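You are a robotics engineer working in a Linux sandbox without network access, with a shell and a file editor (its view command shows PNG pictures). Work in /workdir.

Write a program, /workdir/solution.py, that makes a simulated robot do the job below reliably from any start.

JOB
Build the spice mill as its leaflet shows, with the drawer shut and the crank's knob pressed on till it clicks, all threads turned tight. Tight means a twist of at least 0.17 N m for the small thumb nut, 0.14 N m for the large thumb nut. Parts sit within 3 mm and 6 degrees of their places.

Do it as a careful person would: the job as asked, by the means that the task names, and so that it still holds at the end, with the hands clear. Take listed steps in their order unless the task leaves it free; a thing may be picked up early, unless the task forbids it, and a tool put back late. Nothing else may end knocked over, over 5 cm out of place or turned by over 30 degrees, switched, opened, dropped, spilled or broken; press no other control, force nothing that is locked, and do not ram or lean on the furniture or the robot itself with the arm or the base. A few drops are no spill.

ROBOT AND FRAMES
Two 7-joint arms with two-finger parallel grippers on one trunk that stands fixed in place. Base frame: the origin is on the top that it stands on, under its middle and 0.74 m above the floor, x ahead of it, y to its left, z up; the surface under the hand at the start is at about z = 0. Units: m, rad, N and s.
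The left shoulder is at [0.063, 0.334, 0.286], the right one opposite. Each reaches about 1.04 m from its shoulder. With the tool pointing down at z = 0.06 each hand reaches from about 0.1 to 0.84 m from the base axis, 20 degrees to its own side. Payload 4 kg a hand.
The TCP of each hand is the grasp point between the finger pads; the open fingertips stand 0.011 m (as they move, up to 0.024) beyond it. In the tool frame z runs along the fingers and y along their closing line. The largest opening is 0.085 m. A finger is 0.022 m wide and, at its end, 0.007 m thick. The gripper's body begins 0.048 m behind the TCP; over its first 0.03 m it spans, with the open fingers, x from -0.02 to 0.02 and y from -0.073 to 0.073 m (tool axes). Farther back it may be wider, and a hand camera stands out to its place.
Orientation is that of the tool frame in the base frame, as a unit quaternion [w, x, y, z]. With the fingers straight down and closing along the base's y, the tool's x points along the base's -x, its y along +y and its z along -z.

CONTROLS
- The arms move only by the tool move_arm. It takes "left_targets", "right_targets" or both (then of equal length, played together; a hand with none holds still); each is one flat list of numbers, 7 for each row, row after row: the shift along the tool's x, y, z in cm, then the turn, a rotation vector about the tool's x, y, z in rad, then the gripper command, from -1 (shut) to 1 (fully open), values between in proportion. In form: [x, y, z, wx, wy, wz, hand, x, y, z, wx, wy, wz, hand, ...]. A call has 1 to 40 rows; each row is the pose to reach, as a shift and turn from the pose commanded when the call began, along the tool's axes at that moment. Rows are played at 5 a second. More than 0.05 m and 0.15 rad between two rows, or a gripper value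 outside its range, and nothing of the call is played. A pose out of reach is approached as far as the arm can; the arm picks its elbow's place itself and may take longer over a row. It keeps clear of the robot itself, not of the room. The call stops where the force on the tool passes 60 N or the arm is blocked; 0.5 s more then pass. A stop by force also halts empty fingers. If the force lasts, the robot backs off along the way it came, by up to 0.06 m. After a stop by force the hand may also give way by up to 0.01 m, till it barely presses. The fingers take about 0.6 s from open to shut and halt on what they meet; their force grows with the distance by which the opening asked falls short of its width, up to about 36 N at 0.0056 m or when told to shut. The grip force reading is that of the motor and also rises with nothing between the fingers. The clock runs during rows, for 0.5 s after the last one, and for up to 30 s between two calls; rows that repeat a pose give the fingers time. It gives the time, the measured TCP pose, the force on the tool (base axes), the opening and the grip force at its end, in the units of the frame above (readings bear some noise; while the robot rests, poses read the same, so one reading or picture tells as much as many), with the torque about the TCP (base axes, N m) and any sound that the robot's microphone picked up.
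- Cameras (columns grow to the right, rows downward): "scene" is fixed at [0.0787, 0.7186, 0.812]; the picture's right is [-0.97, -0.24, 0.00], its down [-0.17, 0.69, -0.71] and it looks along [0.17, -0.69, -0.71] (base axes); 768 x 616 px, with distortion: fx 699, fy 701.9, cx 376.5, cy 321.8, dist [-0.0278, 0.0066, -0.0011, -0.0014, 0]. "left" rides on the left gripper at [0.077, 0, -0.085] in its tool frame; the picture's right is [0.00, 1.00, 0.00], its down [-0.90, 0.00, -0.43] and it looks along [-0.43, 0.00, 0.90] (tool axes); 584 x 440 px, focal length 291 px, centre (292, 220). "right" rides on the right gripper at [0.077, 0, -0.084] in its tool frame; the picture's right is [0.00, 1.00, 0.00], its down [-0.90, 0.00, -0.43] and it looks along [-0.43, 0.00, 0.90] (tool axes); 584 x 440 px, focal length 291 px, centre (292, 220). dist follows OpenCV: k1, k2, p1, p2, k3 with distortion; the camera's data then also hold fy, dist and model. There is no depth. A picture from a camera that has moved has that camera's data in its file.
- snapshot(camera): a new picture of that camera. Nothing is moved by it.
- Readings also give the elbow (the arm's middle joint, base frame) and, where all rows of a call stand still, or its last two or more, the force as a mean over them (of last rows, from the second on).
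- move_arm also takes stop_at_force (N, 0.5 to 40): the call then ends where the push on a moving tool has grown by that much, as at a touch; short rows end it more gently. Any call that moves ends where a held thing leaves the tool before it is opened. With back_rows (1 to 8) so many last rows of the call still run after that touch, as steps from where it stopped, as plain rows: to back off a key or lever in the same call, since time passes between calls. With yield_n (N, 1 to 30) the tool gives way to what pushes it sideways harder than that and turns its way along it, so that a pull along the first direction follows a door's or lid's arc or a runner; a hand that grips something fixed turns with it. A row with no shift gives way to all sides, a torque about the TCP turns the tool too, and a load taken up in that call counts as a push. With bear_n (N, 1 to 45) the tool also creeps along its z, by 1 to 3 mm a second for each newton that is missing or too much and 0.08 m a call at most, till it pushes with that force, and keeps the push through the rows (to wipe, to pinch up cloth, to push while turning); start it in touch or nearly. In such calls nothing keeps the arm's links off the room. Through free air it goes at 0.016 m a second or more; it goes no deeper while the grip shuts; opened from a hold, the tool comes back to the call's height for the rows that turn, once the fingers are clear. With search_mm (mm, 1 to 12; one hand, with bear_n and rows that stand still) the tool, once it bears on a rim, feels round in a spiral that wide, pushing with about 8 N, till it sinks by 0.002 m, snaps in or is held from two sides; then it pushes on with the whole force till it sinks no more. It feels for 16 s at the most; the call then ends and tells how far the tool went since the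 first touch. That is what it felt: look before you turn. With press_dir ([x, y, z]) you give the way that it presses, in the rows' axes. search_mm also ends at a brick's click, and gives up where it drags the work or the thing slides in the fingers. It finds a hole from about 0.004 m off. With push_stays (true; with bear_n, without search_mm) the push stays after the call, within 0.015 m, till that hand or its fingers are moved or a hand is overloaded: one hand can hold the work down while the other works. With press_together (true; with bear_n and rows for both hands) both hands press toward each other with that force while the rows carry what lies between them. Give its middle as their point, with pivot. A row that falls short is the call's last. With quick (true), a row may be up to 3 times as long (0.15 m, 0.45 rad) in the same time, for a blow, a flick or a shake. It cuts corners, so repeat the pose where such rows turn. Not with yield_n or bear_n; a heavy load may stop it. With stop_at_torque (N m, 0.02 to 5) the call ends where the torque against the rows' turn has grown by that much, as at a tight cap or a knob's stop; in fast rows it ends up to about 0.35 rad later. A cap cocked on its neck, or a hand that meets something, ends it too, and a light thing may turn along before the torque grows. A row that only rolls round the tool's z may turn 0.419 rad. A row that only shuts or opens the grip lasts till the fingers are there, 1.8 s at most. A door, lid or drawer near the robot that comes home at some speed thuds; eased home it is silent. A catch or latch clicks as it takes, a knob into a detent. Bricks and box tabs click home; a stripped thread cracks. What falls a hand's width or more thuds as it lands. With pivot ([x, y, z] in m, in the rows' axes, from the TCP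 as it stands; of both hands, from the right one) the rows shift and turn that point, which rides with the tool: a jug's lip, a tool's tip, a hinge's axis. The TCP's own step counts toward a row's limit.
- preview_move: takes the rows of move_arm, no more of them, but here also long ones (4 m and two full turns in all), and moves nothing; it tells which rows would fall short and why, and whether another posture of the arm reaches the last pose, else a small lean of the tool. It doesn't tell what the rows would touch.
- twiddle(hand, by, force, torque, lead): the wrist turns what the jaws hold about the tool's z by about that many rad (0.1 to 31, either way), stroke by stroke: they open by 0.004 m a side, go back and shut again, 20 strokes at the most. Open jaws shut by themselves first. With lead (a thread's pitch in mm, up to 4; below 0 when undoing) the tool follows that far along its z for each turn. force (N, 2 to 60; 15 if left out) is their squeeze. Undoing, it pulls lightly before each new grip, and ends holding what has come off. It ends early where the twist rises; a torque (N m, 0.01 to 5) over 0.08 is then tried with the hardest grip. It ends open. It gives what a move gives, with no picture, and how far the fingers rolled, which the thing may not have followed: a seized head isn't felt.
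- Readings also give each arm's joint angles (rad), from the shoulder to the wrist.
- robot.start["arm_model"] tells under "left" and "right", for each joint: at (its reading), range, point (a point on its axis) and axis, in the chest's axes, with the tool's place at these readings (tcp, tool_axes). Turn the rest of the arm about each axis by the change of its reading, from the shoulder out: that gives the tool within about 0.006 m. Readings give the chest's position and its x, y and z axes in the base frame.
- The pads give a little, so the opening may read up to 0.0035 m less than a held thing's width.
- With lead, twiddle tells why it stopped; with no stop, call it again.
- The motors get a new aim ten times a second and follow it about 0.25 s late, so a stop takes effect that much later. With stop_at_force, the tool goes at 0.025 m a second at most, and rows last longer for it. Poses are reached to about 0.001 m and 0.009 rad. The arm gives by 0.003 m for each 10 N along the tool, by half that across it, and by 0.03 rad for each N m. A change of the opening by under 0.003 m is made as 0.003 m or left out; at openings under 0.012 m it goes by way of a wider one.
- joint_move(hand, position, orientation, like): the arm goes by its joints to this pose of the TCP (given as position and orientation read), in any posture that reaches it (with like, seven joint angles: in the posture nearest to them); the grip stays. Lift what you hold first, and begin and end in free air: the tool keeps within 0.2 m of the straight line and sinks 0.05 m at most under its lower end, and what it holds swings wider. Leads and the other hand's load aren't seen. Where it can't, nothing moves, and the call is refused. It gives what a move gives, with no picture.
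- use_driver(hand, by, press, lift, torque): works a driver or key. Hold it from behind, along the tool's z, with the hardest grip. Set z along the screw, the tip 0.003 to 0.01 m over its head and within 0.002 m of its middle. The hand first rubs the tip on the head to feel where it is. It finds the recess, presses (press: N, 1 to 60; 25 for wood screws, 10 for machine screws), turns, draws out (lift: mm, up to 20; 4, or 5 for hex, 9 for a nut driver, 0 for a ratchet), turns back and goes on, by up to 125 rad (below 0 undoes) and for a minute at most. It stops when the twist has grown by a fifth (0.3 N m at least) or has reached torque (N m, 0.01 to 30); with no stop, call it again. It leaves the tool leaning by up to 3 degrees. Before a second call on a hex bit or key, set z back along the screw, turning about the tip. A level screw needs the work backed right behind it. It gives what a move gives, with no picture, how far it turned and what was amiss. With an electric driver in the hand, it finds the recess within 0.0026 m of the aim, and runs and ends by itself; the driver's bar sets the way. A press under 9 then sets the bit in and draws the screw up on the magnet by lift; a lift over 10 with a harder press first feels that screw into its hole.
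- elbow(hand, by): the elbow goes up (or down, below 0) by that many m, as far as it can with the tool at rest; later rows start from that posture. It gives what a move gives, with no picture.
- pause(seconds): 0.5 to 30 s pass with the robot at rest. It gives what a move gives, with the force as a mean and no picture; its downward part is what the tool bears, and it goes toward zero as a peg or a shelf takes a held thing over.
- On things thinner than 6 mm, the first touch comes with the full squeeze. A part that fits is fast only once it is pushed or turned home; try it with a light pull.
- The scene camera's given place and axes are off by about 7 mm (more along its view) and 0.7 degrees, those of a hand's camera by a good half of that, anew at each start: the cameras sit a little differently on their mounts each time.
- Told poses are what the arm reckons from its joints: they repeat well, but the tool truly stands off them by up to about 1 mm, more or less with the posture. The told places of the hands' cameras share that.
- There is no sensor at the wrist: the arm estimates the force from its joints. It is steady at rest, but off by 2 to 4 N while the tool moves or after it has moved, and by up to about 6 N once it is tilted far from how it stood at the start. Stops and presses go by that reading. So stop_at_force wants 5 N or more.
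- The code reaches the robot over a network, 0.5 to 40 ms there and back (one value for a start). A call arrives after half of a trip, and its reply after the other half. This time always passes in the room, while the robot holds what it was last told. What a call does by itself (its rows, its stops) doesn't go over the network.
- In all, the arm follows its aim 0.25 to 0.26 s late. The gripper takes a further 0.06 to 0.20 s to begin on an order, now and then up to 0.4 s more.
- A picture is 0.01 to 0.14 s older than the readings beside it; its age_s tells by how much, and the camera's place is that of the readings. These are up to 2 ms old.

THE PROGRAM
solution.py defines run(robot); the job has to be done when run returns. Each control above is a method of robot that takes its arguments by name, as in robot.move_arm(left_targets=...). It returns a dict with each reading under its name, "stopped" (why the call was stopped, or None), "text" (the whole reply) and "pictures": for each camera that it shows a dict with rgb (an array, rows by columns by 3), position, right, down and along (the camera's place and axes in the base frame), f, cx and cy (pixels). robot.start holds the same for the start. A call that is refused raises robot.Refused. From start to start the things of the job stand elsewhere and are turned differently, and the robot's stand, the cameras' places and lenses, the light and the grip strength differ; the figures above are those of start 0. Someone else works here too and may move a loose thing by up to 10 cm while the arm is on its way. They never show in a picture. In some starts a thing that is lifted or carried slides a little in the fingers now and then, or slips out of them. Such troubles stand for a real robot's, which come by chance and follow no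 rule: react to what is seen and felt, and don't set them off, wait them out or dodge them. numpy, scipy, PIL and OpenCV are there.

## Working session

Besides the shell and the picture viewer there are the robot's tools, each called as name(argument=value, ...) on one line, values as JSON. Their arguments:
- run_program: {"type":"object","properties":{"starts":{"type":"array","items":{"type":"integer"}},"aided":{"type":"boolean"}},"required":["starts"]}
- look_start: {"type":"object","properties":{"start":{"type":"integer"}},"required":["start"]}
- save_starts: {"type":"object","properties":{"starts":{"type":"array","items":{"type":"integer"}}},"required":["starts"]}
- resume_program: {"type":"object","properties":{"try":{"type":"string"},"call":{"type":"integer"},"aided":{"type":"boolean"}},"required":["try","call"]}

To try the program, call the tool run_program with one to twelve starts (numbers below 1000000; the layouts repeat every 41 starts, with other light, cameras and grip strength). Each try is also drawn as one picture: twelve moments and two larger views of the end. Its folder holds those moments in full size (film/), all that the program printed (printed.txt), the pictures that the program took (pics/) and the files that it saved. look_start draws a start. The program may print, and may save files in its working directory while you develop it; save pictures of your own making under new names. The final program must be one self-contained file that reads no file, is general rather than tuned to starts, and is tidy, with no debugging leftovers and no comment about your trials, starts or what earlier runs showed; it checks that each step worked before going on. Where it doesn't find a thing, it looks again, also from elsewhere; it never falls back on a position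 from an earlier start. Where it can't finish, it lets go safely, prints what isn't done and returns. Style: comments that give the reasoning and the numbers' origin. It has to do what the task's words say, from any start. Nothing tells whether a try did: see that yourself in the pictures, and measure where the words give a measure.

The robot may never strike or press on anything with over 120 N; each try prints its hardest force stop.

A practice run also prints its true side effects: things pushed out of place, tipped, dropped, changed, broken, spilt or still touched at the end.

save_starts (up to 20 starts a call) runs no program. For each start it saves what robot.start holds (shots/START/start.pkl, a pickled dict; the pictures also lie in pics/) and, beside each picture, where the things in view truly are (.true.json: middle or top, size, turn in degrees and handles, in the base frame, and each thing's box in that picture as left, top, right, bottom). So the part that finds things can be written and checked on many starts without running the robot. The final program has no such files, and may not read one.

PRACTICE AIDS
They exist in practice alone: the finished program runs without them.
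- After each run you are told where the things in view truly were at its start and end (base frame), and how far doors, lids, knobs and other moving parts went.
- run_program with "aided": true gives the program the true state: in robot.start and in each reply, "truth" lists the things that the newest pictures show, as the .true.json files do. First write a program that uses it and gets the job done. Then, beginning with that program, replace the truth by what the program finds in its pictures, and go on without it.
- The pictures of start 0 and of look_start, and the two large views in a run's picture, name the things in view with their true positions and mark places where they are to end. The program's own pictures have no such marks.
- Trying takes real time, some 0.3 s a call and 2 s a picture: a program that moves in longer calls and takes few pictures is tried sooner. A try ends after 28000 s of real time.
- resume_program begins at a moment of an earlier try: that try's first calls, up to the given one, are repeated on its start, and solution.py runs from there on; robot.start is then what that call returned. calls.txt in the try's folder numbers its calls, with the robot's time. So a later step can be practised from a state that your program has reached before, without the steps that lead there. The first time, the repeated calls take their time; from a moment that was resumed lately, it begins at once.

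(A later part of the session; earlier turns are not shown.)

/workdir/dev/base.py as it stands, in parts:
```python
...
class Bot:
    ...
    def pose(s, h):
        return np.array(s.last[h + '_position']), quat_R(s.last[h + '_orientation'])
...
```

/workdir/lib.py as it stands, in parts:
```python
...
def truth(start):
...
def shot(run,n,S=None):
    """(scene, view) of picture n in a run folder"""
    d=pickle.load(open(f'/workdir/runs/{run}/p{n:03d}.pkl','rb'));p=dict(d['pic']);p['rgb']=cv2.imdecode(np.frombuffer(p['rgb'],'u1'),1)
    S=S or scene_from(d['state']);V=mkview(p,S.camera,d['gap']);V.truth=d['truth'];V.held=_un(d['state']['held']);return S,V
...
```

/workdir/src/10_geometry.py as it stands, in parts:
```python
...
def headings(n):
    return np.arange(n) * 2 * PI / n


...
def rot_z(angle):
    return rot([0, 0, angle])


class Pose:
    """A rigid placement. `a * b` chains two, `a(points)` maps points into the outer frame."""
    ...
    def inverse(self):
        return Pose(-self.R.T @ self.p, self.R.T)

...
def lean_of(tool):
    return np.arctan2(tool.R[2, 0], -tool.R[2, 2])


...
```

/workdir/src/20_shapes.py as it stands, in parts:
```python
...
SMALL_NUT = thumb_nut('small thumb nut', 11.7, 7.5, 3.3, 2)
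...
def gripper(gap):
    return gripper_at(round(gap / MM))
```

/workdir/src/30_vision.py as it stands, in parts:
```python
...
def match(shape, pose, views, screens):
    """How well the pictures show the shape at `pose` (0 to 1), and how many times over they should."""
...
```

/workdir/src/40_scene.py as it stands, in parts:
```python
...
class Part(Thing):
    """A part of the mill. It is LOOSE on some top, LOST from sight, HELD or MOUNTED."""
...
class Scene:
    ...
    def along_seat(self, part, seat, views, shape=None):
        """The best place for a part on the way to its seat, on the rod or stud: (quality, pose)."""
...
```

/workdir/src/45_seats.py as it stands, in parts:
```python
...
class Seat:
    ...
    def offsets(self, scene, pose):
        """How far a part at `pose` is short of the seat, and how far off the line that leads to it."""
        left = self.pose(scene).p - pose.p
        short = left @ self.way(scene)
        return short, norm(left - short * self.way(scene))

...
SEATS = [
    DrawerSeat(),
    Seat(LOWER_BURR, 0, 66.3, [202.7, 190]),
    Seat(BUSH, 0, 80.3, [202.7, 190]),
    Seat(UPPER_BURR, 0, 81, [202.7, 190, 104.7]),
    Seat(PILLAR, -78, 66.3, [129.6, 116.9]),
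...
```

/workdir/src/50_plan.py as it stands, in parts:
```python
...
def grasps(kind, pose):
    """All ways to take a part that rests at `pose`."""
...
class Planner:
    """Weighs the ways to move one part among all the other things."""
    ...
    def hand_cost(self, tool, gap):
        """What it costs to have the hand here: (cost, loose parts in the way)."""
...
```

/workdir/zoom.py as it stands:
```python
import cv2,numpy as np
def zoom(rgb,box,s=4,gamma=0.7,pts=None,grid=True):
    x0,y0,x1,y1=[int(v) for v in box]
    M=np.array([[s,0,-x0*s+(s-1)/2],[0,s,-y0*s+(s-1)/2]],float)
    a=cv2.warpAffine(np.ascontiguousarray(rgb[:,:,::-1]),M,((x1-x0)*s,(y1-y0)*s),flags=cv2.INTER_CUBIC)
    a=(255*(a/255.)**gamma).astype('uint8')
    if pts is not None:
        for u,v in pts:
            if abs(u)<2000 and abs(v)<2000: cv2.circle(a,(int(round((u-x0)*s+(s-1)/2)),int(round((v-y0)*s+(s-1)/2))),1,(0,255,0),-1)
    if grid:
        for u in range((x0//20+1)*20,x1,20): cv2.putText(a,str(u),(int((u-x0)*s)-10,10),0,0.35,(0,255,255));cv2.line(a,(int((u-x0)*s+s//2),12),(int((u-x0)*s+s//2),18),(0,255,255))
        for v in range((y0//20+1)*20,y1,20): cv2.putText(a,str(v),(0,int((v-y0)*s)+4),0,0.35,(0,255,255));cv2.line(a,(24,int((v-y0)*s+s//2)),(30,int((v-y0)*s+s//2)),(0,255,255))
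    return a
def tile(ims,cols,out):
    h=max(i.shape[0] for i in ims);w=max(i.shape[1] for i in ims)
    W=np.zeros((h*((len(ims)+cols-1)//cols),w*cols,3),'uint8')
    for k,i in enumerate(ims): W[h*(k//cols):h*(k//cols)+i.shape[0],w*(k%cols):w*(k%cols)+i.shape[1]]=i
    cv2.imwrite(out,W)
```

```bash
cd /workdir && export OMP_NUM_THREADS=1 OPENBLAS_NUM_THREADS=1
grep -n "PIC\|^MOVE\|^let_go" runs/030_start31/log.txt | sed -n '/small thumb/,$p' | head -20 | cut -c1-100; cat > t49.py <<'E'
exec(open('lib.py').read())
import collections
run,n=sys.argv[1],int(sys.argv[2])
S,V=shot(run,n)
print([(t['centre'],t['size'],t.get('tilt')) for t in V.truth if 'small' in t['name']] if isinstance(V.truth,list) else [(t['centre'],t['size'],t.get('tilt')) for t in V.truth['things'] if 'small' in t['name']])
N=[p for p in S.parts if p.kind is SMALL_NUT]
for p in N: print(p.state,p.pose.p,p.pose.R[:,2])
p=[p for p in N if abs(p.pose.R[2,2])<.5][0];p.state=Part.LOOSE
P=Planner(S,p)
nm=lambda o:getattr(getattr(o,'shape',None),'name','mill' if o is S.mill else str(o))
for g in grasps(SMALL_NUT,p.pose):
    hand=gripper(g.hold.opening)
    up=Pose((.33,.17,0))
    res=[]
    for yaw in headings(12)+p.pose.yaw:
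        tool=Pose((.33,.17,0),rot_z(yaw))*g.held.inverse()
        if abs(tool.R[2,1])<.02: res.append((round(lean_of(tool),2),round(1.4-tool(gripper(g.hold.width).fingers)[:,2].min()*1e3,1),round(P.hand_cost(tool,g.hold.opening)[0],2)))
    print(f'{g.tool.yaw:.2f} {lean_of(g.tool):.2f}',round(P.hand_cost(g.tool,g.hold.opening)[0],2),res)
E
python t49.py 030_start31 258
```

```text
308:MOVE small thumb nut seat cost 0.19 hold 23.4 from [231.3, 270.9, 27.7] yaw -0.524 lean 0.000 to
311:  221 PIC
324:  231 PIC
327:  234 PIC
331:MOVE small thumb nut ASIDE cost 3.05 hold 23.4 from [278.9, 223.7, 26.2] yaw -0.000 lean 0.800 t
334:  237 PIC
343:let_go [-4.8, 236.8, 12.9] yaw 0.527 up [0.864, 0.503, -0.0]
347:  248 PIC
350:MOVE small thumb nut ASIDE cost 1.57 hold 23.4 from [345.0, 183.1, 25.7] yaw -2.596 lean 0.000 t
353:  252 PIC
362:let_go [-85.1, 256.8, 11.7] yaw 0.550 up [0.853, 0.523, 0.005]
366:  263 PIC
369:MOVE small thumb nut ASIDE cost 1.57 hold 23.4 from [268.6, 205.5, 25.7] yaw 0.541 lean 0.000 to
372:  267 PIC
381:let_go [-85.8, 256.4, 12.4] yaw 0.541 up [0.857, 0.515, 0.003]
385:  278 PIC
388:MOVE small thumb nut ASIDE cost 1.57 hold 23.4 from [266.2, 204.1, 25.7] yaw 0.461 lean 0.000 to
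391:  282 PIC
400:let_go [-86.6, 256.3, 12.1] yaw 0.465 up [0.894, 0.448, 0.001]
404:  293 PICTraceback (most recent call last):
  File "/workdir/t49.py", line 4, in <module>
    S,V=shot(run,n)
        ~~~~^^^^^^^
  File "<string>", line 61, in shot
FileNotFoundError: [Errno 2] No such file or directory: '/workdir/runs/030_start31/p258.pkl'
```

```bash
cd /workdir && export OMP_NUM_THREADS=1 OPENBLAS_NUM_THREADS=1 && python t49.py 030_start31 252
```

```text
[([0.346, 0.184, 0.012], [0.023, 0.023, 0.014], 90), ([0.088, 0.061, 0.007], [0.023, 0.023, 0.014], 0)]
0 [0.337 0.178 0.012] [0.855 0.519 0.   ]
0 [0.089 0.061 0.   ] [0. 0. 1.]
0.55 0.00 0.05 [(np.float64(-1.57), np.float64(3.4), inf), (np.float64(-1.57), np.float64(3.4), inf), (np.float64(-1.57), np.float64(3.4), inf), (np.float64(-1.57), np.float64(3.4), inf), (np.float64(-1.57), np.float64(3.4), inf), (np.float64(-1.57), np.float64(3.4), inf), (np.float64(-1.57), np.float64(3.4), inf), (np.float64(-1.57), np.float64(3.4), inf), (np.float64(-1.57), np.float64(3.4), inf), (np.float64(-1.57), np.float64(3.4), inf), (np.float64(-1.57), np.float64(3.4), inf), (np.float64(-1.57), np.float64(3.4), inf)]
0.55 0.25 0.37 [(np.float64(-1.32), np.float64(6.5), inf), (np.float64(-1.32), np.float64(6.5), inf), (np.float64(-1.32), np.float64(6.5), inf), (np.float64(-1.32), np.float64(6.5), inf), (np.float64(-1.32), np.float64(6.5), inf), (np.float64(-1.32), np.float64(6.5), inf), (np.float64(-1.32), np.float64(6.5), inf), (np.float64(-1.32), np.float64(6.5), inf), (np.float64(-1.32), np.float64(6.5), inf), (np.float64(-1.32), np.float64(6.5), inf), (np.float64(-1.32), np.float64(6.5), inf), (np.float64(-1.32), np.float64(6.5), inf)]
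0.55 -0.25 0.2 [(np.float64(-1.82), np.float64(9.6), inf), (np.float64(-1.82), np.float64(9.6), inf), (np.float64(-1.82), np.float64(9.6), inf), (np.float64(-1.82), np.float64(9.6), inf), (np.float64(-1.82), np.float64(9.6), inf), (np.float64(-1.82), np.float64(9.6), inf), (np.float64(-1.82), np.float64(9.6), inf), (np.float64(-1.82), np.float64(9.6), inf), (np.float64(-1.82), np.float64(9.6), inf), (np.float64(-1.82), np.float64(9.6), inf), (np.float64(-1.82), np.float64(9.6), inf), (np.float64(-1.82), np.float64(9.6), inf)]
0.55 0.45 0.49 [(np.float64(-1.12), np.float64(8.0), inf), (np.float64(-1.12), np.float64(8.0), inf), (np.float64(-1.12), np.float64(8.0), inf), (np.float64(-1.12), np.float64(8.0), inf), (np.float64(-1.12), np.float64(8.0), inf), (np.float64(-1.12), np.float64(8.0), inf), (np.float64(-1.12), np.float64(8.0), inf), (np.float64(-1.12), np.float64(8.0), inf), (np.float64(-1.12), np.float64(8.0), inf), (np.float64(-1.12), np.float64(8.0), inf), (np.float64(-1.12), np.float64(8.0), inf), (np.float64(-1.12), np.float64(8.0), inf)]
0.55 -0.45 0.7 [(np.float64(-2.02), np.float64(14.0), inf), (np.float64(-2.02), np.float64(14.0), inf), (np.float64(-2.02), np.float64(14.0), inf), (np.float64(-2.02), np.float64(14.0), inf), (np.float64(-2.02), np.float64(14.0), inf), (np.float64(-2.02), np.float64(14.0), inf), (np.float64(-2.02), np.float64(14.0), inf), (np.float64(-2.02), np.float64(14.0), inf), (np.float64(-2.02), np.float64(14.0), inf), (np.float64(-2.02), np.float64(14.0), inf), (np.float64(-2.02), np.float64(14.0), inf), (np.float64(-2.02), np.float64(14.0), inf)]
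0.55 0.65 inf [(np.float64(-0.92), np.float64(8.4), inf), (np.float64(-0.92), np.float64(8.4), inf), (np.float64(-0.92), np.float64(8.4), inf), (np.float64(-0.92), np.float64(8.4), inf), (np.float64(-0.92), np.float64(8.4), inf), (np.float64(-0.92), np.float64(8.4), inf), (np.float64(-0.92), np.float64(8.4), inf), (np.float64(-0.92), np.float64(8.4), inf), (np.float64(-0.92), np.float64(8.4), inf), (np.float64(-0.92), np.float64(8.4), inf), (np.float64(-0.92), np.float64(8.4), inf), (np.float64(-0.92), np.float64(8.4), inf)]
0.55 -0.65 0.63 [(np.float64(-2.22), np.float64(18.1), inf), (np.float64(-2.22), np.float64(18.1), inf), (np.float64(-2.22), np.float64(18.1), inf), (np.float64(-2.22), np.float64(18.1), inf), (np.float64(-2.22), np.float64(18.1), inf), (np.float64(-2.22), np.float64(18.1), inf), (np.float64(-2.22), np.float64(18.1), inf), (np.float64(-2.22), np.float64(18.1), inf), (np.float64(-2.22), np.float64(18.1), inf), (np.float64(-2.22), np.float64(18.1), inf), (np.float64(-2.22), np.float64(18.1), inf), (np.float64(-2.22), np.float64(18.1), inf)]
0.55 0.80 inf [(np.float64(-0.77), np.float64(7.7), np.float64(0.62)), (np.float64(-0.77), np.float64(7.7), inf), (np.float64(-0.77), np.float64(7.7), np.float64(inf)), (np.float64(-0.77), np.float64(7.7), np.float64(inf)), (np.float64(-0.77), np.float64(7.7), np.float64(0.62)), (np.float64(-0.77), np.float64(7.7), np.float64(0.62)), (np.float64(-0.77), np.float64(7.7), inf), (np.float64(-0.77), np.float64(7.7), inf), (np.float64(-0.77), np.float64(7.7), inf), (np.float64(-0.77), np.float64(7.7), np.float64(0.62)), (np.float64(-0.77), np.float64(7.7), np.float64(inf)), (np.float64(-0.77), np.float64(7.7), inf)]
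0.55 -0.80 0.64 [(np.float64(-2.37), np.float64(21.1), inf), (np.float64(-2.37), np.float64(21.1), inf), (np.float64(-2.37), np.float64(21.1), inf), (np.float64(-2.37), np.float64(21.1), inf), (np.float64(-2.37), np.float64(21.1), inf), (np.float64(-2.37), np.float64(21.1), inf), (np.float64(-2.37), np.float64(21.1), inf), (np.float64(-2.37), np.float64(21.1), inf), (np.float64(-2.37), np.float64(21.1), inf), (np.float64(-2.37), np.float64(21.1), inf), (np.float64(-2.37), np.float64(21.1), inf), (np.float64(-2.37), np.float64(21.1), inf)]
0.55 0.92 inf [(np.float64(-0.65), np.float64(5.7), np.float64(0.57)), (np.float64(-0.65), np.float64(5.7), inf), (np.float64(-0.65), np.float64(5.7), np.float64(inf)), (np.float64(-0.65), np.float64(5.7), np.float64(1.44)), (np.float64(-0.65), np.float64(5.7), np.float64(0.52)), (np.float64(-0.65), np.float64(5.7), np.float64(0.52)), (np.float64(-0.65), np.float64(5.7), inf), (np.float64(-0.65), np.float64(5.7), inf), (np.float64(-0.65), np.float64(5.7), inf), (np.float64(-0.65), np.float64(5.7), np.float64(0.52)), (np.float64(-0.65), np.float64(5.7), np.float64(inf)), (np.float64(-0.65), np.float64(5.7), np.float64(0.52))]
0.55 -0.92 inf [(np.float64(-2.49), np.float64(24.2), inf), (np.float64(-2.49), np.float64(24.2), inf), (np.float64(-2.49), np.float64(24.2), inf), (np.float64(-2.49), np.float64(24.2), inf), (np.float64(-2.49), np.float64(24.2), inf), (np.float64(-2.49), np.float64(24.2), inf), (np.float64(-2.49), np.float64(24.2), inf), (np.float64(-2.49), np.float64(24.2), inf), (np.float64(-2.49), np.float64(24.2), inf), (np.float64(-2.49), np.float64(24.2), inf), (np.float64(-2.49), np.float64(24.2), inf), (np.float64(-2.49), np.float64(24.2), inf)]
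-2.60 0.00 0.0 [(np.float64(1.57), np.float64(3.4), inf), (np.float64(1.57), np.float64(3.4), inf), (np.float64(1.57), np.float64(3.4), inf), (np.float64(1.57), np.float64(3.4), inf), (np.float64(1.57), np.float64(3.4), inf), (np.float64(1.57), np.float64(3.4), inf), (np.float64(1.57), np.float64(3.4), inf), (np.float64(1.57), np.float64(3.4), inf), (np.float64(1.57), np.float64(3.4), inf), (np.float64(1.57), np.float64(3.4), inf), (np.float64(1.57), np.float64(3.4), inf), (np.float64(1.57), np.float64(3.4), inf)]
-2.60 0.25 0.13 [(np.float64(1.82), np.float64(9.6), inf), (np.float64(1.82), np.float64(9.6), inf), (np.float64(1.82), np.float64(9.6), inf), (np.float64(1.82), np.float64(9.6), inf), (np.float64(1.82), np.float64(9.6), inf), (np.float64(1.82), np.float64(9.6), inf), (np.float64(1.82), np.float64(9.6), inf), (np.float64(1.82), np.float64(9.6), inf), (np.float64(1.82), np.float64(9.6), inf), (np.float64(1.82), np.float64(9.6), inf), (np.float64(1.82), np.float64(9.6), inf), (np.float64(1.82), np.float64(9.6), inf)]
-2.60 -0.25 0.2 [(np.float64(1.32), np.float64(6.5), inf), (np.float64(1.32), np.float64(6.5), inf), (np.float64(1.32), np.float64(6.5), inf), (np.float64(1.32), np.float64(6.5), inf), (np.float64(1.32), np.float64(6.5), inf), (np.float64(1.32), np.float64(6.5), inf), (np.float64(1.32), np.float64(6.5), inf), (np.float64(1.32), np.float64(6.5), inf), (np.float64(1.32), np.float64(6.5), inf), (np.float64(1.32), np.float64(6.5), inf), (np.float64(1.32), np.float64(6.5), inf), (np.float64(1.32), np.float64(6.5), inf)]
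-2.60 0.45 0.57 [(np.float64(2.02), np.float64(14.0), inf), (np.float64(2.02), np.float64(14.0), inf), (np.float64(2.02), np.float64(14.0), inf), (np.float64(2.02), np.float64(14.0), inf), (np.float64(2.02), np.float64(14.0), inf), (np.float64(2.02), np.float64(14.0), inf), (np.float64(2.02), np.float64(14.0), inf), (np.float64(2.02), np.float64(14.0), inf), (np.float64(2.02), np.float64(14.0), inf), (np.float64(2.02), np.float64(14.0), inf), (np.float64(2.02), np.float64(14.0), inf), (np.float64(2.02), np.float64(14.0), inf)]
-2.60 -0.45 0.36 [(np.float64(1.12), np.float64(8.0), inf), (np.float64(1.12), np.float64(8.0), inf), (np.float64(1.12), np.float64(8.0), inf), (np.float64(1.12), np.float64(8.0), inf), (np.float64(1.12), np.float64(8.0), inf), (np.float64(1.12), np.float64(8.0), inf), (np.float64(1.12), np.float64(8.0), inf), (np.float64(1.12), np.float64(8.0), inf), (np.float64(1.12), np.float64(8.0), inf), (np.float64(1.12), np.float64(8.0), inf), (np.float64(1.12), np.float64(8.0), inf), (np.float64(1.12), np.float64(8.0), inf)]
-2.60 0.65 0.44 [(np.float64(2.22), np.float64(18.1), inf), (np.float64(2.22), np.float64(18.1), inf), (np.float64(2.22), np.float64(18.1), inf), (np.float64(2.22), np.float64(18.1), inf), (np.float64(2.22), np.float64(18.1), inf), (np.float64(2.22), np.float64(18.1), inf), (np.float64(2.22), np.float64(18.1), inf), (np.float64(2.22), np.float64(18.1), inf), (np.float64(2.22), np.float64(18.1), inf), (np.float64(2.22), np.float64(18.1), inf), (np.float64(2.22), np.float64(18.1), inf), (np.float64(2.22), np.float64(18.1), inf)]
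-2.60 -0.65 inf [(np.float64(0.92), np.float64(8.4), inf), (np.float64(0.92), np.float64(8.4), inf), (np.float64(0.92), np.float64(8.4), inf), (np.float64(0.92), np.float64(8.4), np.float64(1.51)), (np.float64(0.92), np.float64(8.4), np.float64(0.46)), (np.float64(0.92), np.float64(8.4), inf), (np.float64(0.92), np.float64(8.4), inf), (np.float64(0.92), np.float64(8.4), inf), (np.float64(0.92), np.float64(8.4), inf), (np.float64(0.92), np.float64(8.4), inf), (np.float64(0.92), np.float64(8.4), inf), (np.float64(0.92), np.float64(8.4), inf)]
-2.60 0.80 0.93 [(np.float64(2.37), np.float64(21.1), inf), (np.float64(2.37), np.float64(21.1), inf), (np.float64(2.37), np.float64(21.1), inf), (np.float64(2.37), np.float64(21.1), inf), (np.float64(2.37), np.float64(21.1), inf), (np.float64(2.37), np.float64(21.1), inf), (np.float64(2.37), np.float64(21.1), inf), (np.float64(2.37), np.float64(21.1), inf), (np.float64(2.37), np.float64(21.1), inf), (np.float64(2.37), np.float64(21.1), inf), (np.float64(2.37), np.float64(21.1), inf), (np.float64(2.37), np.float64(21.1), inf)]
-2.60 -0.80 inf [(np.float64(0.77), np.float64(7.7), np.float64(1.01)), (np.float64(0.77), np.float64(7.7), inf), (np.float64(0.77), np.float64(7.7), inf), (np.float64(0.77), np.float64(7.7), np.float64(1.06)), (np.float64(0.77), np.float64(7.7), np.float64(0.39)), (np.float64(0.77), np.float64(7.7), np.float64(0.39)), (np.float64(0.77), np.float64(7.7), inf), (np.float64(0.77), np.float64(7.7), inf), (np.float64(0.77), np.float64(7.7), inf), (np.float64(0.77), np.float64(7.7), np.float64(0.39)), (np.float64(0.77), np.float64(7.7), np.float64(inf)), (np.float64(0.77), np.float64(7.7), inf)]
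-2.60 0.92 inf [(np.float64(2.49), np.float64(24.2), inf), (np.float64(2.49), np.float64(24.2), inf), (np.float64(2.49), np.float64(24.2), inf), (np.float64(2.49), np.float64(24.2), inf), (np.float64(2.49), np.float64(24.2), inf), (np.float64(2.49), np.float64(24.2), inf), (np.float64(2.49), np.float64(24.2), inf), (np.float64(2.49), np.float64(24.2), inf), (np.float64(2.49), np.float64(24.2), inf), (np.float64(2.49), np.float64(24.2), inf), (np.float64(2.49), np.float64(24.2), inf), (np.float64(2.49), np.float64(24.2), inf)]
-2.60 -0.92 inf [(np.float64(0.65), np.float64(5.7), np.float64(0.49)), (np.float64(0.65), np.float64(5.7), inf), (np.float64(0.65), np.float64(5.7), np.float64(1.48)), (np.float64(0.65), np.float64(5.7), np.float64(0.33)), (np.float64(0.65), np.float64(5.7), np.float64(0.33)), (np.float64(0.65), np.float64(5.7), np.float64(0.33)), (np.float64(0.65), np.float64(5.7), inf), (np.float64(0.65), np.float64(5.7), inf), (np.float64(0.65), np.float64(5.7), inf), (np.float64(0.65), np.float64(5.7), np.float64(0.33)), (np.float64(0.65), np.float64(5.7), np.float64(inf)), (np.float64(0.65), np.float64(5.7), np.float64(0.33))]
```

```bash
cd /workdir && for r in 20 21 23 24 25 26 28 29 30 31 32; do echo "## $r"; awk '/^====/{s=$2" "$3" "$4" "$5} /MISHAP|HUNT/{print s": "$0} /ASIDE/{print s": "$1,$2,$3,$4,$5,$6}' runs/030_start$r/log.txt | sed 's/stopped in row [0-9]* (right hand)//; s/; the commanded.*//; s/ yaw.*//' | cut -c1-130 | uniq | head -16; done
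```

```text
## 20
0 place drawer call: MOVE pillar ASIDE cost 0.29 hold
15 place large thumb: MOVE large thumb nut ASIDE cost
16 place knob call: MOVE knob ASIDE cost 0.20 hold
## 21
0 place drawer call: MOVE small thumb nut ASIDE cost
15 place large thumb: MOVE large thumb nut ASIDE cost
16 place knob call: MOVE knob ASIDE cost 0.19 hold
## 23
0 place drawer call: MOVE burr ring ASIDE cost 0.35
0 place drawer call: HUNT burr ring [261.4, -136.8, 0.0]
0 place drawer call: MOVE burr ring ASIDE cost 0.27
4 place pillar call: HUNT pillar [394.4, -184.2, 66.2]
16 place knob call: MOVE knob ASIDE cost 0.52 hold
## 24
0 place drawer call: MOVE knob ASIDE cost 0.40 hold
0 place drawer call: HUNT knob [272.1, -95.8, 12.8]
16 place knob call: MOVE knob ASIDE cost 0.34 hold
## 25
6 place burr ring: MISHAP Slip: : the held thing left the tool
6 place burr ring: HUNT burr ring [238.1, -265.6, 191.4]
10 place small thumb: MISHAP Slip: : the held thing left the tool
10 place small thumb: HUNT small thumb nut [276.3, 208.1, 30.9]
11 place small thumb: MOVE small thumb nut ASIDE cost
11 place small thumb: MISHAP Mishap: the jaws did not close on the part as they should
11 place small thumb: MOVE small thumb nut ASIDE cost
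11 place small thumb: HUNT small thumb nut [214.1, 65.2, 11.7]
11 place small thumb: MOVE small thumb nut ASIDE cost
11 place small thumb: MISHAP Slip: : the held thing left the tool
11 place small thumb: HUNT small thumb nut [288.6, 39.7, 238.2]
11 secure small thumb: MISHAP Mishap: the small thumb nut is not to be seen on its seat
## 26
0 place drawer call: MOVE upper burr ASIDE cost 0.00
0 place drawer call: MOVE lower burr ASIDE cost 0.76
0 place drawer call: MISHAP Mishap: the jaws did not close on the part as they should
0 place drawer call: HUNT drawer [188.8, -86.1, 0.0]
0 secure drawer call: MISHAP Mishap: the drawer is not to be seen on its seat
11 place small thumb: MOVE small thumb nut ASIDE cost
15 place large thumb: MISHAP Slip: : the held thing left the tool
15 place large thumb: HUNT large thumb nut [493.3, -279.5, 164.3]
16 place knob call: HUNT knob [395.4, -394.0, 175.4]
## 28
0 place drawer call: MOVE burr ring ASIDE cost 2.50
2 place copper bush: MISHAP Mishap: the jaws did not close on the part as they should
2 place copper bush: HUNT copper bush [287.3, -602.0, 0.0]
## 29
0 place drawer call: MOVE hopper ASIDE cost 0.73 hold
15 place large thumb: MOVE large thumb nut ASIDE cost
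16 place knob call: MOVE knob ASIDE cost 3.32 hold
16 place knob call: MISHAP Mishap: the hand fell short
16 place knob call: MOVE knob ASIDE cost 6.32 hold
## 30
0 place drawer call: MISHAP Slip: : the held thing left the tool
0 place drawer call: HUNT drawer [222.9, 65.9, 127.5]
5 place pillar call: MISHAP Slip: : the held thing left the tool
5 place pillar call: HUNT pillar [270.4, -160.1, 136.3]
5 place pillar call: MOVE pillar ASIDE cost 2.11 hold
7 place hopper call: MISHAP Slip: : the held thing left the tool
7 place hopper call: HUNT hopper [450.3, -78.6, 248.8]
11 place small thumb: MOVE small thumb nut ASIDE cost
11 place small thumb: MISHAP Slip: : the held thing left the tool
11 place small thumb: HUNT small thumb nut [189.8, -139.8, 19.9]
11 place small thumb: MOVE small thumb nut ASIDE cost
14 place collar call: MISHAP Slip: : the held thing left the tool
14 place collar call: HUNT collar [313.0, -43.9, 265.3]
16 place knob call: MOVE knob ASIDE cost 1.53 hold
## 31
7 place hopper call: MISHAP Slip: : the held thing left the tool
7 place hopper call: HUNT hopper [394.0, 150.6, 233.4]
10 place small thumb: MISHAP Slip: : the held thing left the tool
10 place small thumb: HUNT small thumb nut [275.1, 191.6, 256.9]
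10 place small thumb: MOVE small thumb nut ASIDE cost
10 place small thumb: MISHAP Slip: : the held thing left the tool
## 32
```

```bash
cd /workdir && ./L 030_start25 '==== 11 place' 170 | sed -n '1,/==== 12/p' | grep -v "floor 0.[01][156]" | head -40; ./L 030_start26 '==== 0 secure' 150 | sed -n '1,/==== 1 /p'; ./L 030_start23 '==== 4' 150 | sed -n '1,/==== 5/p' | grep -v "floor 0.[01][156]"; ./LL 030_start29 '==== 16 place' 'MOVE knob seat' 230 | head -24
```

```text
==== 11 place small thumb nut call 267 t 768
MOVE small thumb nut ASIDE cost 3.16 hold 23.4 from [277.9, 207.1, 25.7] yaw 1.833 lean 0.000 to [214.5, 53.3, 25.7] yaw 1.833 lean 0.000
refit small thumb nut q 0.55 moved [-0.2, 1.8, 0.0] 0.018 
let_go [-180.1, 160.6, 14.2] yaw 0.001 up [0.0, -0.003, -1.0]
refit small thumb nut q 0.60 moved [-0.1, 0.6, 0.0] 0.01 
MOVE small thumb nut ASIDE cost 2.98 hold 23.4 from [230.0, 53.9, 24.9] yaw -0.000 lean 0.920 to [214.2, 71.2, 27.5] yaw -1.561 lean -0.651
refit small thumb nut q 0.76 moved [-1.2, -1.2, 0.0] 0.05 
let_go [-179.1, 166.9, 11.9] yaw -1.558 up [0.012, -1.0, -0.002]
refit small thumb nut q 0.45 moved [-0.3, 5.2, 0.0] 0.008 
MOVE small thumb nut ASIDE cost 1.61 hold 23.4 from [214.3, 56.5, 25.7] yaw -1.553 lean 0.000 to [214.5, 51.3, 25.7] yaw -1.553 lean 0.000
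refit small thumb nut q 0.50 moved [-0.1, -0.4, 0.0] 0.008 
MISHAP Mishap: the jaws did not close on the part as they should
MOVE small thumb nut ASIDE cost 1.93 hold 23.4 from [214.3, 56.2, 25.7] yaw 1.596 lean 0.000 to [215.6, 51.6, 25.7] yaw 2.119 lean -0.000
refit small thumb nut q 0.00 moved None None 
HUNT small thumb nut [214.1, 65.2, 11.7] yaw -1.546 up [0.025, -1.0, 0.0]
search small thumb nut floor 0.000 q 0.41 [279.5, 41.1, 0.0] yaw 0.008 up [0.0, 0.0, 1.0] 
search small thumb nut floor 0.000 q 0.42 [279.3, 40.8, 0.0] yaw 0.024 up [0.0, 0.0, 1.0] 
search small thumb nut floor 0.000 q 0.58 [289.2, 39.9, 11.7] yaw 3.061 up [-0.997, 0.08, 0.0] 
MOVE small thumb nut ASIDE cost 1.59 hold 23.4 from [280.2, 40.6, 25.7] yaw -0.080 lean 0.000 to [212.5, 53.5, 25.7] yaw -0.080 lean 0.000
refit small thumb nut q 0.75 moved [0.1, 0.3, 0.0] 0.058 
MISHAP Slip: stopped in row 6 (right hand): the held thing left the tool; the commanded pose is now the measured one
HUNT small thumb nut [288.6, 39.7, 238.2] yaw 3.065 up [-0.997, 0.076, -0.004]
search small thumb nut floor 0.000 q 0.77 [259.2, 37.2, 0.0] yaw -0.038 up [0.0, 0.0, 1.0] 
MOVE small thumb nut seat cost 0.19 hold 23.4 from [259.2, 37.2, 27.7] yaw -0.524 lean 0.000 to [394.6, -28.7, 146.2] yaw -0.486 lean 0.000
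refit small thumb nut q 0.74 moved [-1.5, 0.7, 0.0] 0.103 
take_aim shift [0, 0, 0] slid [0.0, -0.0, -0.6] turn [0.003, 0.003, -0.002] 
let_go [-1.2, 75.3, 123.5] yaw 1.476 up [-0.005, 0.01, 1.0]
along_seat small thumb nut q 0.69 off [-0.0, -0.2, 0.1] yaw 0.000 
==== 11 secure small thumb nut call 373 t 1013
along_seat small thumb nut q 0.38 off [0.1, -0.3, -2.5] yaw 0.000 
MISHAP Mishap: the small thumb nut is not to be seen on its seat
along_seat small thumb nut q 0.65 off [0.3, -0.2, -4.0] yaw -0.000 
==== 12 place lid call 401 t 1355
==== 0 secure drawer call 95 t 258
along_seat drawer q 0.38 off [-0.7, 1.6, -0.1] yaw 0.030 
MISHAP Mishap: the drawer is not to be seen on its seat
along_seat drawer q 0.35 off [-0.9, 1.3, -0.2] yaw 0.023 
MISHAP Mishap: the drawer is not to be seen on its seat
along_seat drawer q 0.39 off [-1.0, -0.2, -0.1] yaw -0.010 
MISHAP Mishap: the drawer is not to be seen on its seat
along_seat drawer q 0.45 off [-0.8, 1.5, -0.1] yaw 0.029 
==== 1 place lower burr call 131 t 334
==== 4 place pillar call 134 t 332
MOVE pillar seat cost 0.00 hold 18.0 from [660.7, -390.3, 41.4] yaw -0.785 lean 0.000 to [394.8, -184.7, 107.7] yaw -0.761 lean 0.000
refit pillar q 0.72 moved [0.5, -0.2, 0.0] 0.019 
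take_aim shift [0, 0, 0] slid [-0.6, 0.7, -0.7] turn [-0.002, 0.005, -0.0] 
let_go [-0.3, -77.4, 66.2] yaw 0.003 up [0.004, 0.002, 1.0]
along_seat pillar q 0.39 off [-0.0, 0.1, -1.2] yaw -0.000 
HUNT pillar [394.4, -184.2, 66.2] yaw 0.003 up [0.004, 0.002, 1.0]
search pillar floor 0.000 q 0.27 [270.2, -183.5, 0.0] yaw -0.008 up [0.0, 0.0, 1.0] 
along_seat pillar q 0.41 off [0.4, 0.0, -1.6] yaw -0.000 
==== 5 place pillar call 157 t 388
==== 16 place knob call 397 t 1446
MOVE knob ASIDE cost 3.32 hold 37.2 from [78.1,-438.3,25.7] yaw 2.967 lean -0.800 to [376.0,92.2,25.7] yaw 2.443 lean -0.800
  398 t1450.7 joint_move  [280.0,-416.9,289.8] yaw 2.969 lean 0.004 F[-1.1,0.2,1.7] g85.2  
  399 t1454.2  [77.6,-437.5,203.5] yaw 2.961 lean -0.805 n19 err [-0.5,0.8,117.8] 0.008 F[-0.4,-1.7,0.2] g43.6  
MISHAP Mishap: the hand fell short
  400 t1458.1  [279.8,-415.9,290.1] yaw 2.965 lean 0.005 n17 err [-0.2,0.9,0.1] 0.008 F[-0.9,-1.1,1.8] g43.6  
MOVE knob ASIDE cost 6.32 hold 37.2 from [78.1,-438.3,25.7] yaw 2.967 lean -0.800 to [376.0,92.2,25.7] yaw 2.443 lean -0.800
  401 t1460.8 joint_move  [279.7,-417.0,290.3] yaw 2.965 lean 0.003 F[-0.6,0.0,2.0] g43.6  
  402 t1465.1  [77.8,-437.1,85.4] yaw 2.967 lean -0.803 n19 err [-0.3,1.2,-0.3] 0.011 F[-0.7,-2.4,1.4] g43.9  
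  403 PIC
refit knob q 0.79 moved [-0.4,0.2,0.0] 0.017 
  404 t1466.1  [78.3,-438.2,85.5] yaw 2.952 lean -0.803 n2 err [0.8,-0.1,-0.2] 0.005 F[-0.9,-1.0,1.2] g43.6  
  405 t1469.6 S10 [77.5,-438.1,25.8] yaw 2.952 lean -0.803 n15 err [0.0,-0.0,0.1] 0.005 F[-0.1,-1.8,2.0] g43.6  
  406 t1471.0  [77.8,-438.1,26.0] yaw 2.953 lean -0.798 n1 err [0.3,-0.0,0.3] 0.007 F[-0.7,-1.4,2.1] g36.8  
  407 t1471.9  [78.2,-438.5,45.6] yaw 2.953 lean -0.796 n2 err [0.7,-0.4,-0.1] 0.008 F[0.7,-1.6,-1.1] g36.8  
  408 t1477.8  [377.2,91.4,224.8] yaw 2.443 lean -0.805 n27 err [1.2,-0.8,-0.9] 0.005 F[-0.8,-1.0,1.1] g36.8  
  409 t1479.5  [375.8,91.7,56.8] yaw 2.444 lean -0.797 n6 err [-0.5,-0.3,0.8] 0.002 F[-0.2,-2.0,0.1] g36.8  
  410 t1481.8 S8 [375.8,92.1,26.7] yaw 2.446 lean -0.798 n9 err [-0.5,0.1,0.7] 0.001 F[0.0,-1.5,2.2] g36.8  
let_go [36.3,262.7,13.5] yaw -2.985 up [-0.988,-0.156,-0.001]
  411 t1482.9  [376.9,92.0,26.5] yaw 2.446 lean -0.798 n1 err [0.6,-0.0,0.5] 0.001 F[-0.1,-0.9,1.1] g43.2  
  412 t1483.8  [376.4,92.1,46.6] yaw 2.446 lean -0.796 n2 err [0.1,0.1,0.6] 0.002 F[-0.4,-2.5,-1.0] g43.2  
  413 t1484.7  [375.7,91.8,76.1] yaw 2.446 lean -0.798 n2 err [-0.6,-0.2,0.1] 0.001 F[1.2,-1.0,1.1] g43.2  
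  414 PIC
refit knob q 0.75 moved [1.1,-3.5,0.0] 0.089 
```

```bash
cd /workdir && export OMP_NUM_THREADS=1 OPENBLAS_NUM_THREADS=1 && cat > t50.py <<'E'
import glob,re,collections,numpy as np
D=collections.defaultdict(list)
for f in sorted(glob.glob('runs/02[79]_*/log.txt')+glob.glob('runs/03*/log.txt')):
    ctx=''
    for l in open(f):
        if l.startswith('let_go'): ctx='letgo'
        elif l.startswith('HUNT'): ctx='hunt'
        elif l.startswith('====') and 'secure' in l: ctx='secure'
        elif l.startswith('MOVE'): ctx='pick'
        m=re.match(r'(along_seat|refit) (.*) q (\S+) (?:off|moved) (\[.*?\]|None)',l)
        if m and ctx!='hunt': D[m[1],ctx,m[2]].append((float(m[3]),eval(m[4])))
for k,v in sorted(D.items()):
    q=sorted(x for x,_ in v);z=[o[0 if k[2]=='drawer' else 2] for x,o in v if o and x>.3]
    print(k,len(q),q[:5],'med',np.median(q),(min(z),max(z)) if k[0]=='along_seat' else '')
E
python t50.py; ./LL 030_start25 'cost 1.61' 'HUNT' 200 | head -12
```

```text
('along_seat', 'letgo', 'burr ring') 30 [0.57, 0.58, 0.59, 0.6, 0.62] med 0.8 (-1.5, 0.1)
('along_seat', 'letgo', 'collar') 27 [0.37, 0.57, 0.6, 0.6, 0.61] med 0.72 (-1.8, 1.7)
('along_seat', 'letgo', 'copper bush') 30 [0.44, 0.54, 0.55, 0.56, 0.59] med 0.63 (-2.9, 0.9)
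('along_seat', 'letgo', 'crank') 28 [0.42, 0.45, 0.45, 0.47, 0.48] med 0.57 (-2.3, 1.6)
('along_seat', 'letgo', 'drawer') 30 [0.59, 0.63, 0.68, 0.69, 0.69] med 0.73 (-38.2, -34.1)
('along_seat', 'letgo', 'hopper') 29 [0.64, 0.73, 0.74, 0.75, 0.76] med 0.84 (-3.5, -0.2)
('along_seat', 'letgo', 'knob') 31 [0.0, 0.03, 0.04, 0.08, 0.11] med 0.64 (-3.9, 9.4)
('along_seat', 'letgo', 'large thumb nut') 28 [0.55, 0.55, 0.56, 0.57, 0.58] med 0.67 (1.6, 6.9)
('along_seat', 'letgo', 'lid') 28 [0.64, 0.69, 0.7, 0.74, 0.74] med 0.78 (-2.1, -0.5)
('along_seat', 'letgo', 'lower burr') 30 [0.44, 0.48, 0.49, 0.49, 0.53] med 0.71 (-1.9, 0.9)
('along_seat', 'letgo', 'pillar') 60 [0.26, 0.39, 0.42, 0.43, 0.44] med 0.625 (-2.5, 0.7)
('along_seat', 'letgo', 'small thumb nut') 56 [0.59, 0.61, 0.62, 0.65, 0.65] med 0.71 (0.1, 6.4)
('along_seat', 'letgo', 'upper burr') 30 [0.46, 0.5, 0.51, 0.52, 0.54] med 0.605 (-2.3, 1.1)
('along_seat', 'letgo', 'washer') 59 [0.57, 0.6, 0.6, 0.62, 0.64] med 0.71 (-3.5, 1.9)
('along_seat', 'secure', 'drawer') 33 [0.35, 0.38, 0.39, 0.45, 0.47] med 0.6 (-1.3, 0.7)
('along_seat', 'secure', 'large thumb nut') 28 [0.61, 0.67, 0.68, 0.68, 0.69] med 0.76 (-2.8, 1.3)
('along_seat', 'secure', 'small thumb nut') 57 [0.38, 0.6, 0.63, 0.63, 0.64] med 0.68 (-4.0, 1.0)
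('refit', 'letgo', 'burr ring') 6 [0.7, 0.74, 0.75, 0.77, 0.77] med 0.76 
('refit', 'letgo', 'copper bush') 1 [0.83] med 0.83 
('refit', 'letgo', 'drawer') 12 [0.72, 0.73, 0.73, 0.74, 0.74] med 0.755 
('refit', 'letgo', 'hopper') 1 [0.77] med 0.77 
('refit', 'letgo', 'knob') 28 [0.73, 0.73, 0.74, 0.74, 0.75] med 0.79 
('refit', 'letgo', 'large thumb nut') 11 [0.75, 0.8, 0.81, 0.81, 0.81] med 0.81 
('refit', 'letgo', 'lid') 1 [0.78] med 0.78 
('refit', 'letgo', 'lower burr') 2 [0.72, 0.79] med 0.755 
('refit', 'letgo', 'pillar') 4 [0.69, 0.71, 0.71, 0.77] med 0.71 
('refit', 'letgo', 'small thumb nut') 18 [0.45, 0.47, 0.49, 0.51, 0.51] med 0.53 
('refit', 'letgo', 'upper burr') 6 [0.34, 0.62, 0.68, 0.69, 0.7] med 0.685 
('refit', 'pick', 'burr ring') 40 [0.0, 0.71, 0.73, 0.73, 0.73] med 0.79 
('refit', 'pick', 'collar') 32 [0.1, 0.57, 0.59, 0.62, 0.65] med 0.745 
('refit', 'pick', 'copper bush') 34 [0.0, 0.64, 0.81, 0.81, 0.82] med 0.855 
('refit', 'pick', 'crank') 28 [0.56, 0.57, 0.58, 0.62, 0.63] med 0.695 
('refit', 'pick', 'drawer') 46 [0.0, 0.6, 0.65, 0.67, 0.69] med 0.76 
('refit', 'pick', 'hopper') 34 [0.0, 0.7, 0.73, 0.73, 0.81] med 0.86 
('refit', 'pick', 'knob') 65 [0.0, 0.17, 0.17, 0.35, 0.53] med 0.81 
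('refit', 'pick', 'large thumb nut') 40 [0.71, 0.73, 0.74, 0.76, 0.77] med 0.8 
('refit', 'pick', 'lid') 33 [0.0, 0.0, 0.66, 0.71, 0.73] med 0.77 
('refit', 'pick', 'lower burr') 35 [0.0, 0.65, 0.67, 0.68, 0.68] med 0.78 
('refit', 'pick', 'pillar') 66 [0.53, 0.53, 0.59, 0.59, 0.59] med 0.71 
('refit', 'pick', 'small thumb nut') 82 [0.0, 0.5, 0.5, 0.5, 0.5] med 0.795 
('refit', 'pick', 'upper burr') 36 [0.52, 0.52, 0.54, 0.55, 0.56] med 0.65 
('refit', 'pick', 'washer') 59 [0.73, 0.83, 0.86, 0.87, 0.87] med 0.89 
MOVE small thumb nut ASIDE cost 1.61 hold 23.4 from [214.3,56.5,25.7] yaw -1.553 lean 0.000 to [214.5,51.3,25.7] yaw -1.553 lean 0.000
  299 t847.7 joint_move  [280.4,56.4,289.7] yaw -1.559 lean -0.006 F[1.6,0.2,-0.9] g35.1  
  300 t850.2  [213.9,57.8,85.7] yaw -1.551 lean 0.001 n10 err [-0.4,1.3,0.0] 0.005 F[2.1,0.4,-0.9] g35.1  
  301 PIC
refit small thumb nut q 0.50 moved [-0.1,-0.4,0.0] 0.008 
  302 t851.3  [214.4,56.1,85.7] yaw -1.540 lean 0.006 n2 err [0.1,-0.1,0.0] 0.010 F[1.1,0.7,-0.3] g35.1  
  303 t854.8 S10 [214.3,55.8,26.3] yaw -1.540 lean 0.003 n15 err [0.0,-0.4,0.6] 0.009 F[1.4,1.9,0.7] g35.1  
  304 t855.8  [214.3,55.8,26.2] yaw -1.540 lean 0.003 n1 err [0.0,-0.4,0.5] 0.009 F[1.4,1.9,0.7] g0.0  
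MISHAP Mishap: the jaws did not close on the part as they should
  305 t857.1  [214.2,55.7,26.2] yaw -1.540 lean 0.003 n1 err [-0.1,-0.5,0.5] 0.009 F[1.4,2.0,0.8] g36.0  
  306 t859.7  [279.7,55.4,289.6] yaw -1.541 lean 0.006 n10 err [-0.3,-0.3,-0.4] 0.006 F[0.7,-0.1,-0.1] g36.0  
MOVE small thumb nut ASIDE cost 1.93 hold 23.4 from [214.3,56.2,25.7] yaw 1.596 lean 0.000 to [215.6,51.6,25.7] yaw 2.119 lean -0.000
```

```bash
cd /workdir && export OMP_NUM_THREADS=1 OPENBLAS_NUM_THREADS=1 && cat > t51.py <<'E'
# negatives: along_seat of the next (still empty) seat, in the picture after a let-go
exec(open('lib.py').read())
import re,collections
D=collections.defaultdict(list)
for f in sorted(glob.glob('runs/029_*/log.txt')+glob.glob('runs/030*/log.txt')):
    run=f.split('/')[1];pic=None;seat=None;seen=set()
    for l in open(f):
        m=re.match(r'\s+(\d+) PIC',l)
        if m: pic=int(m[1])
        m=re.match(r'==== (\d+) place',l)
        if m: seat=int(m[1])
        if l.startswith('along_seat') and seat not in seen and 0<seat<16:
            seen.add(seat);S,V=shot(run,pic)
            p=S.parts[S.d['part']] if S.d['part'] is not None else None
            if p is None: continue
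            p.state=Part.MOUNTED;p.pose=SEATS[seat].pose(S)
            nx=SEATS[seat+1];q=[x for x in S.parts if x.kind is nx.kind and x.state!=Part.MOUNTED][0]
            r=S.along_seat(q,nx,[V]);D[seat+1,nx.kind.name].append((round(r[0],2),round(nx.offsets(S,r[1])[0]*1e3)))
for k,v in sorted(D.items()): print(k,len(v),[(float(a),b) for a,b in sorted(v,reverse=True)[:7]])
E
python t51.py
```

```text
(2, 'copper bush') 21 [(0.23, 110), (0.1, 0), (0.08, 101), (0.08, 91), (0.07, 111), (0.06, 3), (0.06, 0)]
(3, 'upper burr') 21 [(0.2, 10), (0.19, 5), (0.18, 28), (0.17, 18), (0.17, 8), (0.17, 5), (0.17, 2)]
(4, 'pillar') 22 [(0.08, 65), (0.06, 32), (0.05, 63), (0.04, 58), (0.04, 47), (0.04, 43), (0.04, 28)]
(5, 'pillar') 21 [(0.08, 14), (0.07, 65), (0.04, 11), (0.04, 10), (0.03, 34), (0.0, 16), (0.0, 7)]
(6, 'burr ring') 22 [(0.12, -3), (0.09, -3), (0.09, -3), (0.08, 7), (0.07, 0), (0.07, -2), (0.07, -3)]
(7, 'hopper') 21 [(0.09, 29), (0.09, 26), (0.09, 21), (0.07, 29), (0.06, 29), (0.04, 28), (0.02, 28)]
(8, 'washer') 22 [(0.19, -3), (0.19, -4), (0.18, -3), (0.17, -5), (0.16, -3), (0.15, -4), (0.14, -1)]
(9, 'washer') 22 [(0.0, 16), (0.0, 5), (0.0, -2), (0.0, -2), (0.0, -2), (0.0, -2), (0.0, -2)]
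(10, 'small thumb nut') 22 [(0.06, -3), (0.04, -3), (0.02, 0), (0.0, 7), (0.0, 7), (0.0, 7), (0.0, 6)]
(11, 'small thumb nut') 21 [(0.1, 0), (0.07, -2), (0.06, -2), (0.05, -3), (0.03, -2), (0.01, -2), (0.0, -2)]
(12, 'lid') 20 [(0.1, -3), (0.09, 18), (0.09, -1), (0.08, 21), (0.08, 10), (0.07, 27), (0.07, 16)]
(13, 'crank') 21 [(0.14, 1), (0.1, 2), (0.09, 0), (0.08, 3), (0.08, 0), (0.08, -1), (0.08, -2)]
(14, 'collar') 21 [(0.48, 2), (0.46, 1), (0.41, 3), (0.41, 1), (0.39, 1), (0.36, 1), (0.33, 3)]
(15, 'large thumb nut') 19 [(0.08, 1), (0.08, 0), (0.08, -1), (0.07, 3), (0.07, -1), (0.06, 0), (0.06, -1)]
(16, 'knob') 21 [(0.08, -2), (0.03, -2), (0.03, -3), (0.03, -3), (0.03, -6), (0.02, 6), (0.02, 5)]
```

```bash
cd /workdir && cat t47.py; python t47.py 02 030 | cut -c1-170
```

```text
import glob,re,pickle,numpy as np,sys
NM={'drawer':'mill drawer','burr ring':'green burr ring','washer':'red fibre washer','lid':'hopper lid','collar':'steel collar','knob':'crank knob'}
nm=0;ns=0
for d in sorted(sum([glob.glob(f'runs/{r}_start*') for r in sys.argv[1:]],[])):
    try: L=open(d+'/log.txt').read().split('\n')
    except: continue
    nm+=sum(l.startswith('MOVE') for l in L)
    for i,l in enumerate(L):
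        if l.startswith('MISHAP Slip'):
            ns+=1
            mv=next(x for x in L[i::-1] if x.startswith('MOVE'));name=re.match(r'MOVE (.*?) (seat|ASIDE)',mv)[1]
            fr=np.array(eval(re.search(r'from (\[.*?\])',mv)[1]));to=np.array(eval(re.search(r'to (\[.*?\])',mv)[1]))
            at=np.array(eval(re.search(r'(\[[-\d., ]*\]) yaw',L[i-1])[1]));row=re.search(r'row (\d+)',l);n=re.search(r' n(\d+)',L[i-1])
            pic=next((int(x.split()[0]) for x in L[i:] if x.endswith('PIC')),None);res=''
            prev=next((int(x.split()[0]) for x in L[i::-1] if x.endswith('PIC')),None)
            def tr(k):
                t=pickle.load(open(f'{d}/p{k:03d}.pkl','rb'))['truth'] or []
                t=t if isinstance(t,list) else t['things']
                return [x for x in t if x['name']==NM.get(name,name)]
            if pic:
                c=tr(pic)
                res=' '.join(f"{np.round(np.array(x['centre'])*1e3).astype(int).tolist()} d={np.linalg.norm(np.array(x['centre'][:2])*1e3-at[:2]):.0f}" for x in c)
            print(d[5:],name,'row',row and row[1],'/',n and n[1],'z',int(at[2]),'from pick',int(np.linalg.norm((at-fr)[:2])),'to goal',int(np.linalg.norm((at-to)[:2])),'thud' in L[i-1],'->',res)
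print(ns,'slips in',nm,'moves')
030_start25 burr ring row 5 / 14 z 230 from pick 0 to goal 222 True -> [229, -246, 18] d=25
030_start25 small thumb nut row 1 / 19 z 57 from pick 1 to goal 410 False -> [116, 31, 7] d=239 [279, 207, 7] d=3
030_start25 small thumb nut row 6 / 12 z 251 from pick 0 to goal 68 True -> 
030_start26 large thumb nut row 5 / 26 z 191 from pick 1 to goal 101 True -> [501, -316, 7] d=37
030_start30 drawer row 4 / 15 z 164 from pick 0 to goal 172 False -> [216, 60, 19] d=12
030_start30 pillar row 4 / 14 z 179 from pick 0 to goal 180 False -> [395, -186, 84] d=128 [301, -171, 9] d=34
030_start30 hopper row 8 / 11 z 293 from pick 55 to goal 62 True -> [494, -23, 23] d=71
030_start30 small thumb nut row 2 / 2 z 49 from pick 0 to goal 273 False -> [189, -141, 7] d=4 [395, -185, 125] d=209
030_start30 collar row 8 / 13 z 290 from pick 22 to goal 103 True -> [287, -34, 4] d=28
030_start31 hopper row 8 / 15 z 278 from pick 55 to goal 211 True -> [391, 205, 23] d=55
030_start31 small thumb nut row 8 / 19 z 284 from pick 91 to goal 333 True -> [265, 224, 7] d=35 [88, 61, 7] d=229
030_start31 small thumb nut row 4 / 11 z 180 from pick 0 to goal 2 False -> 
12 slips in 263 moves
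```

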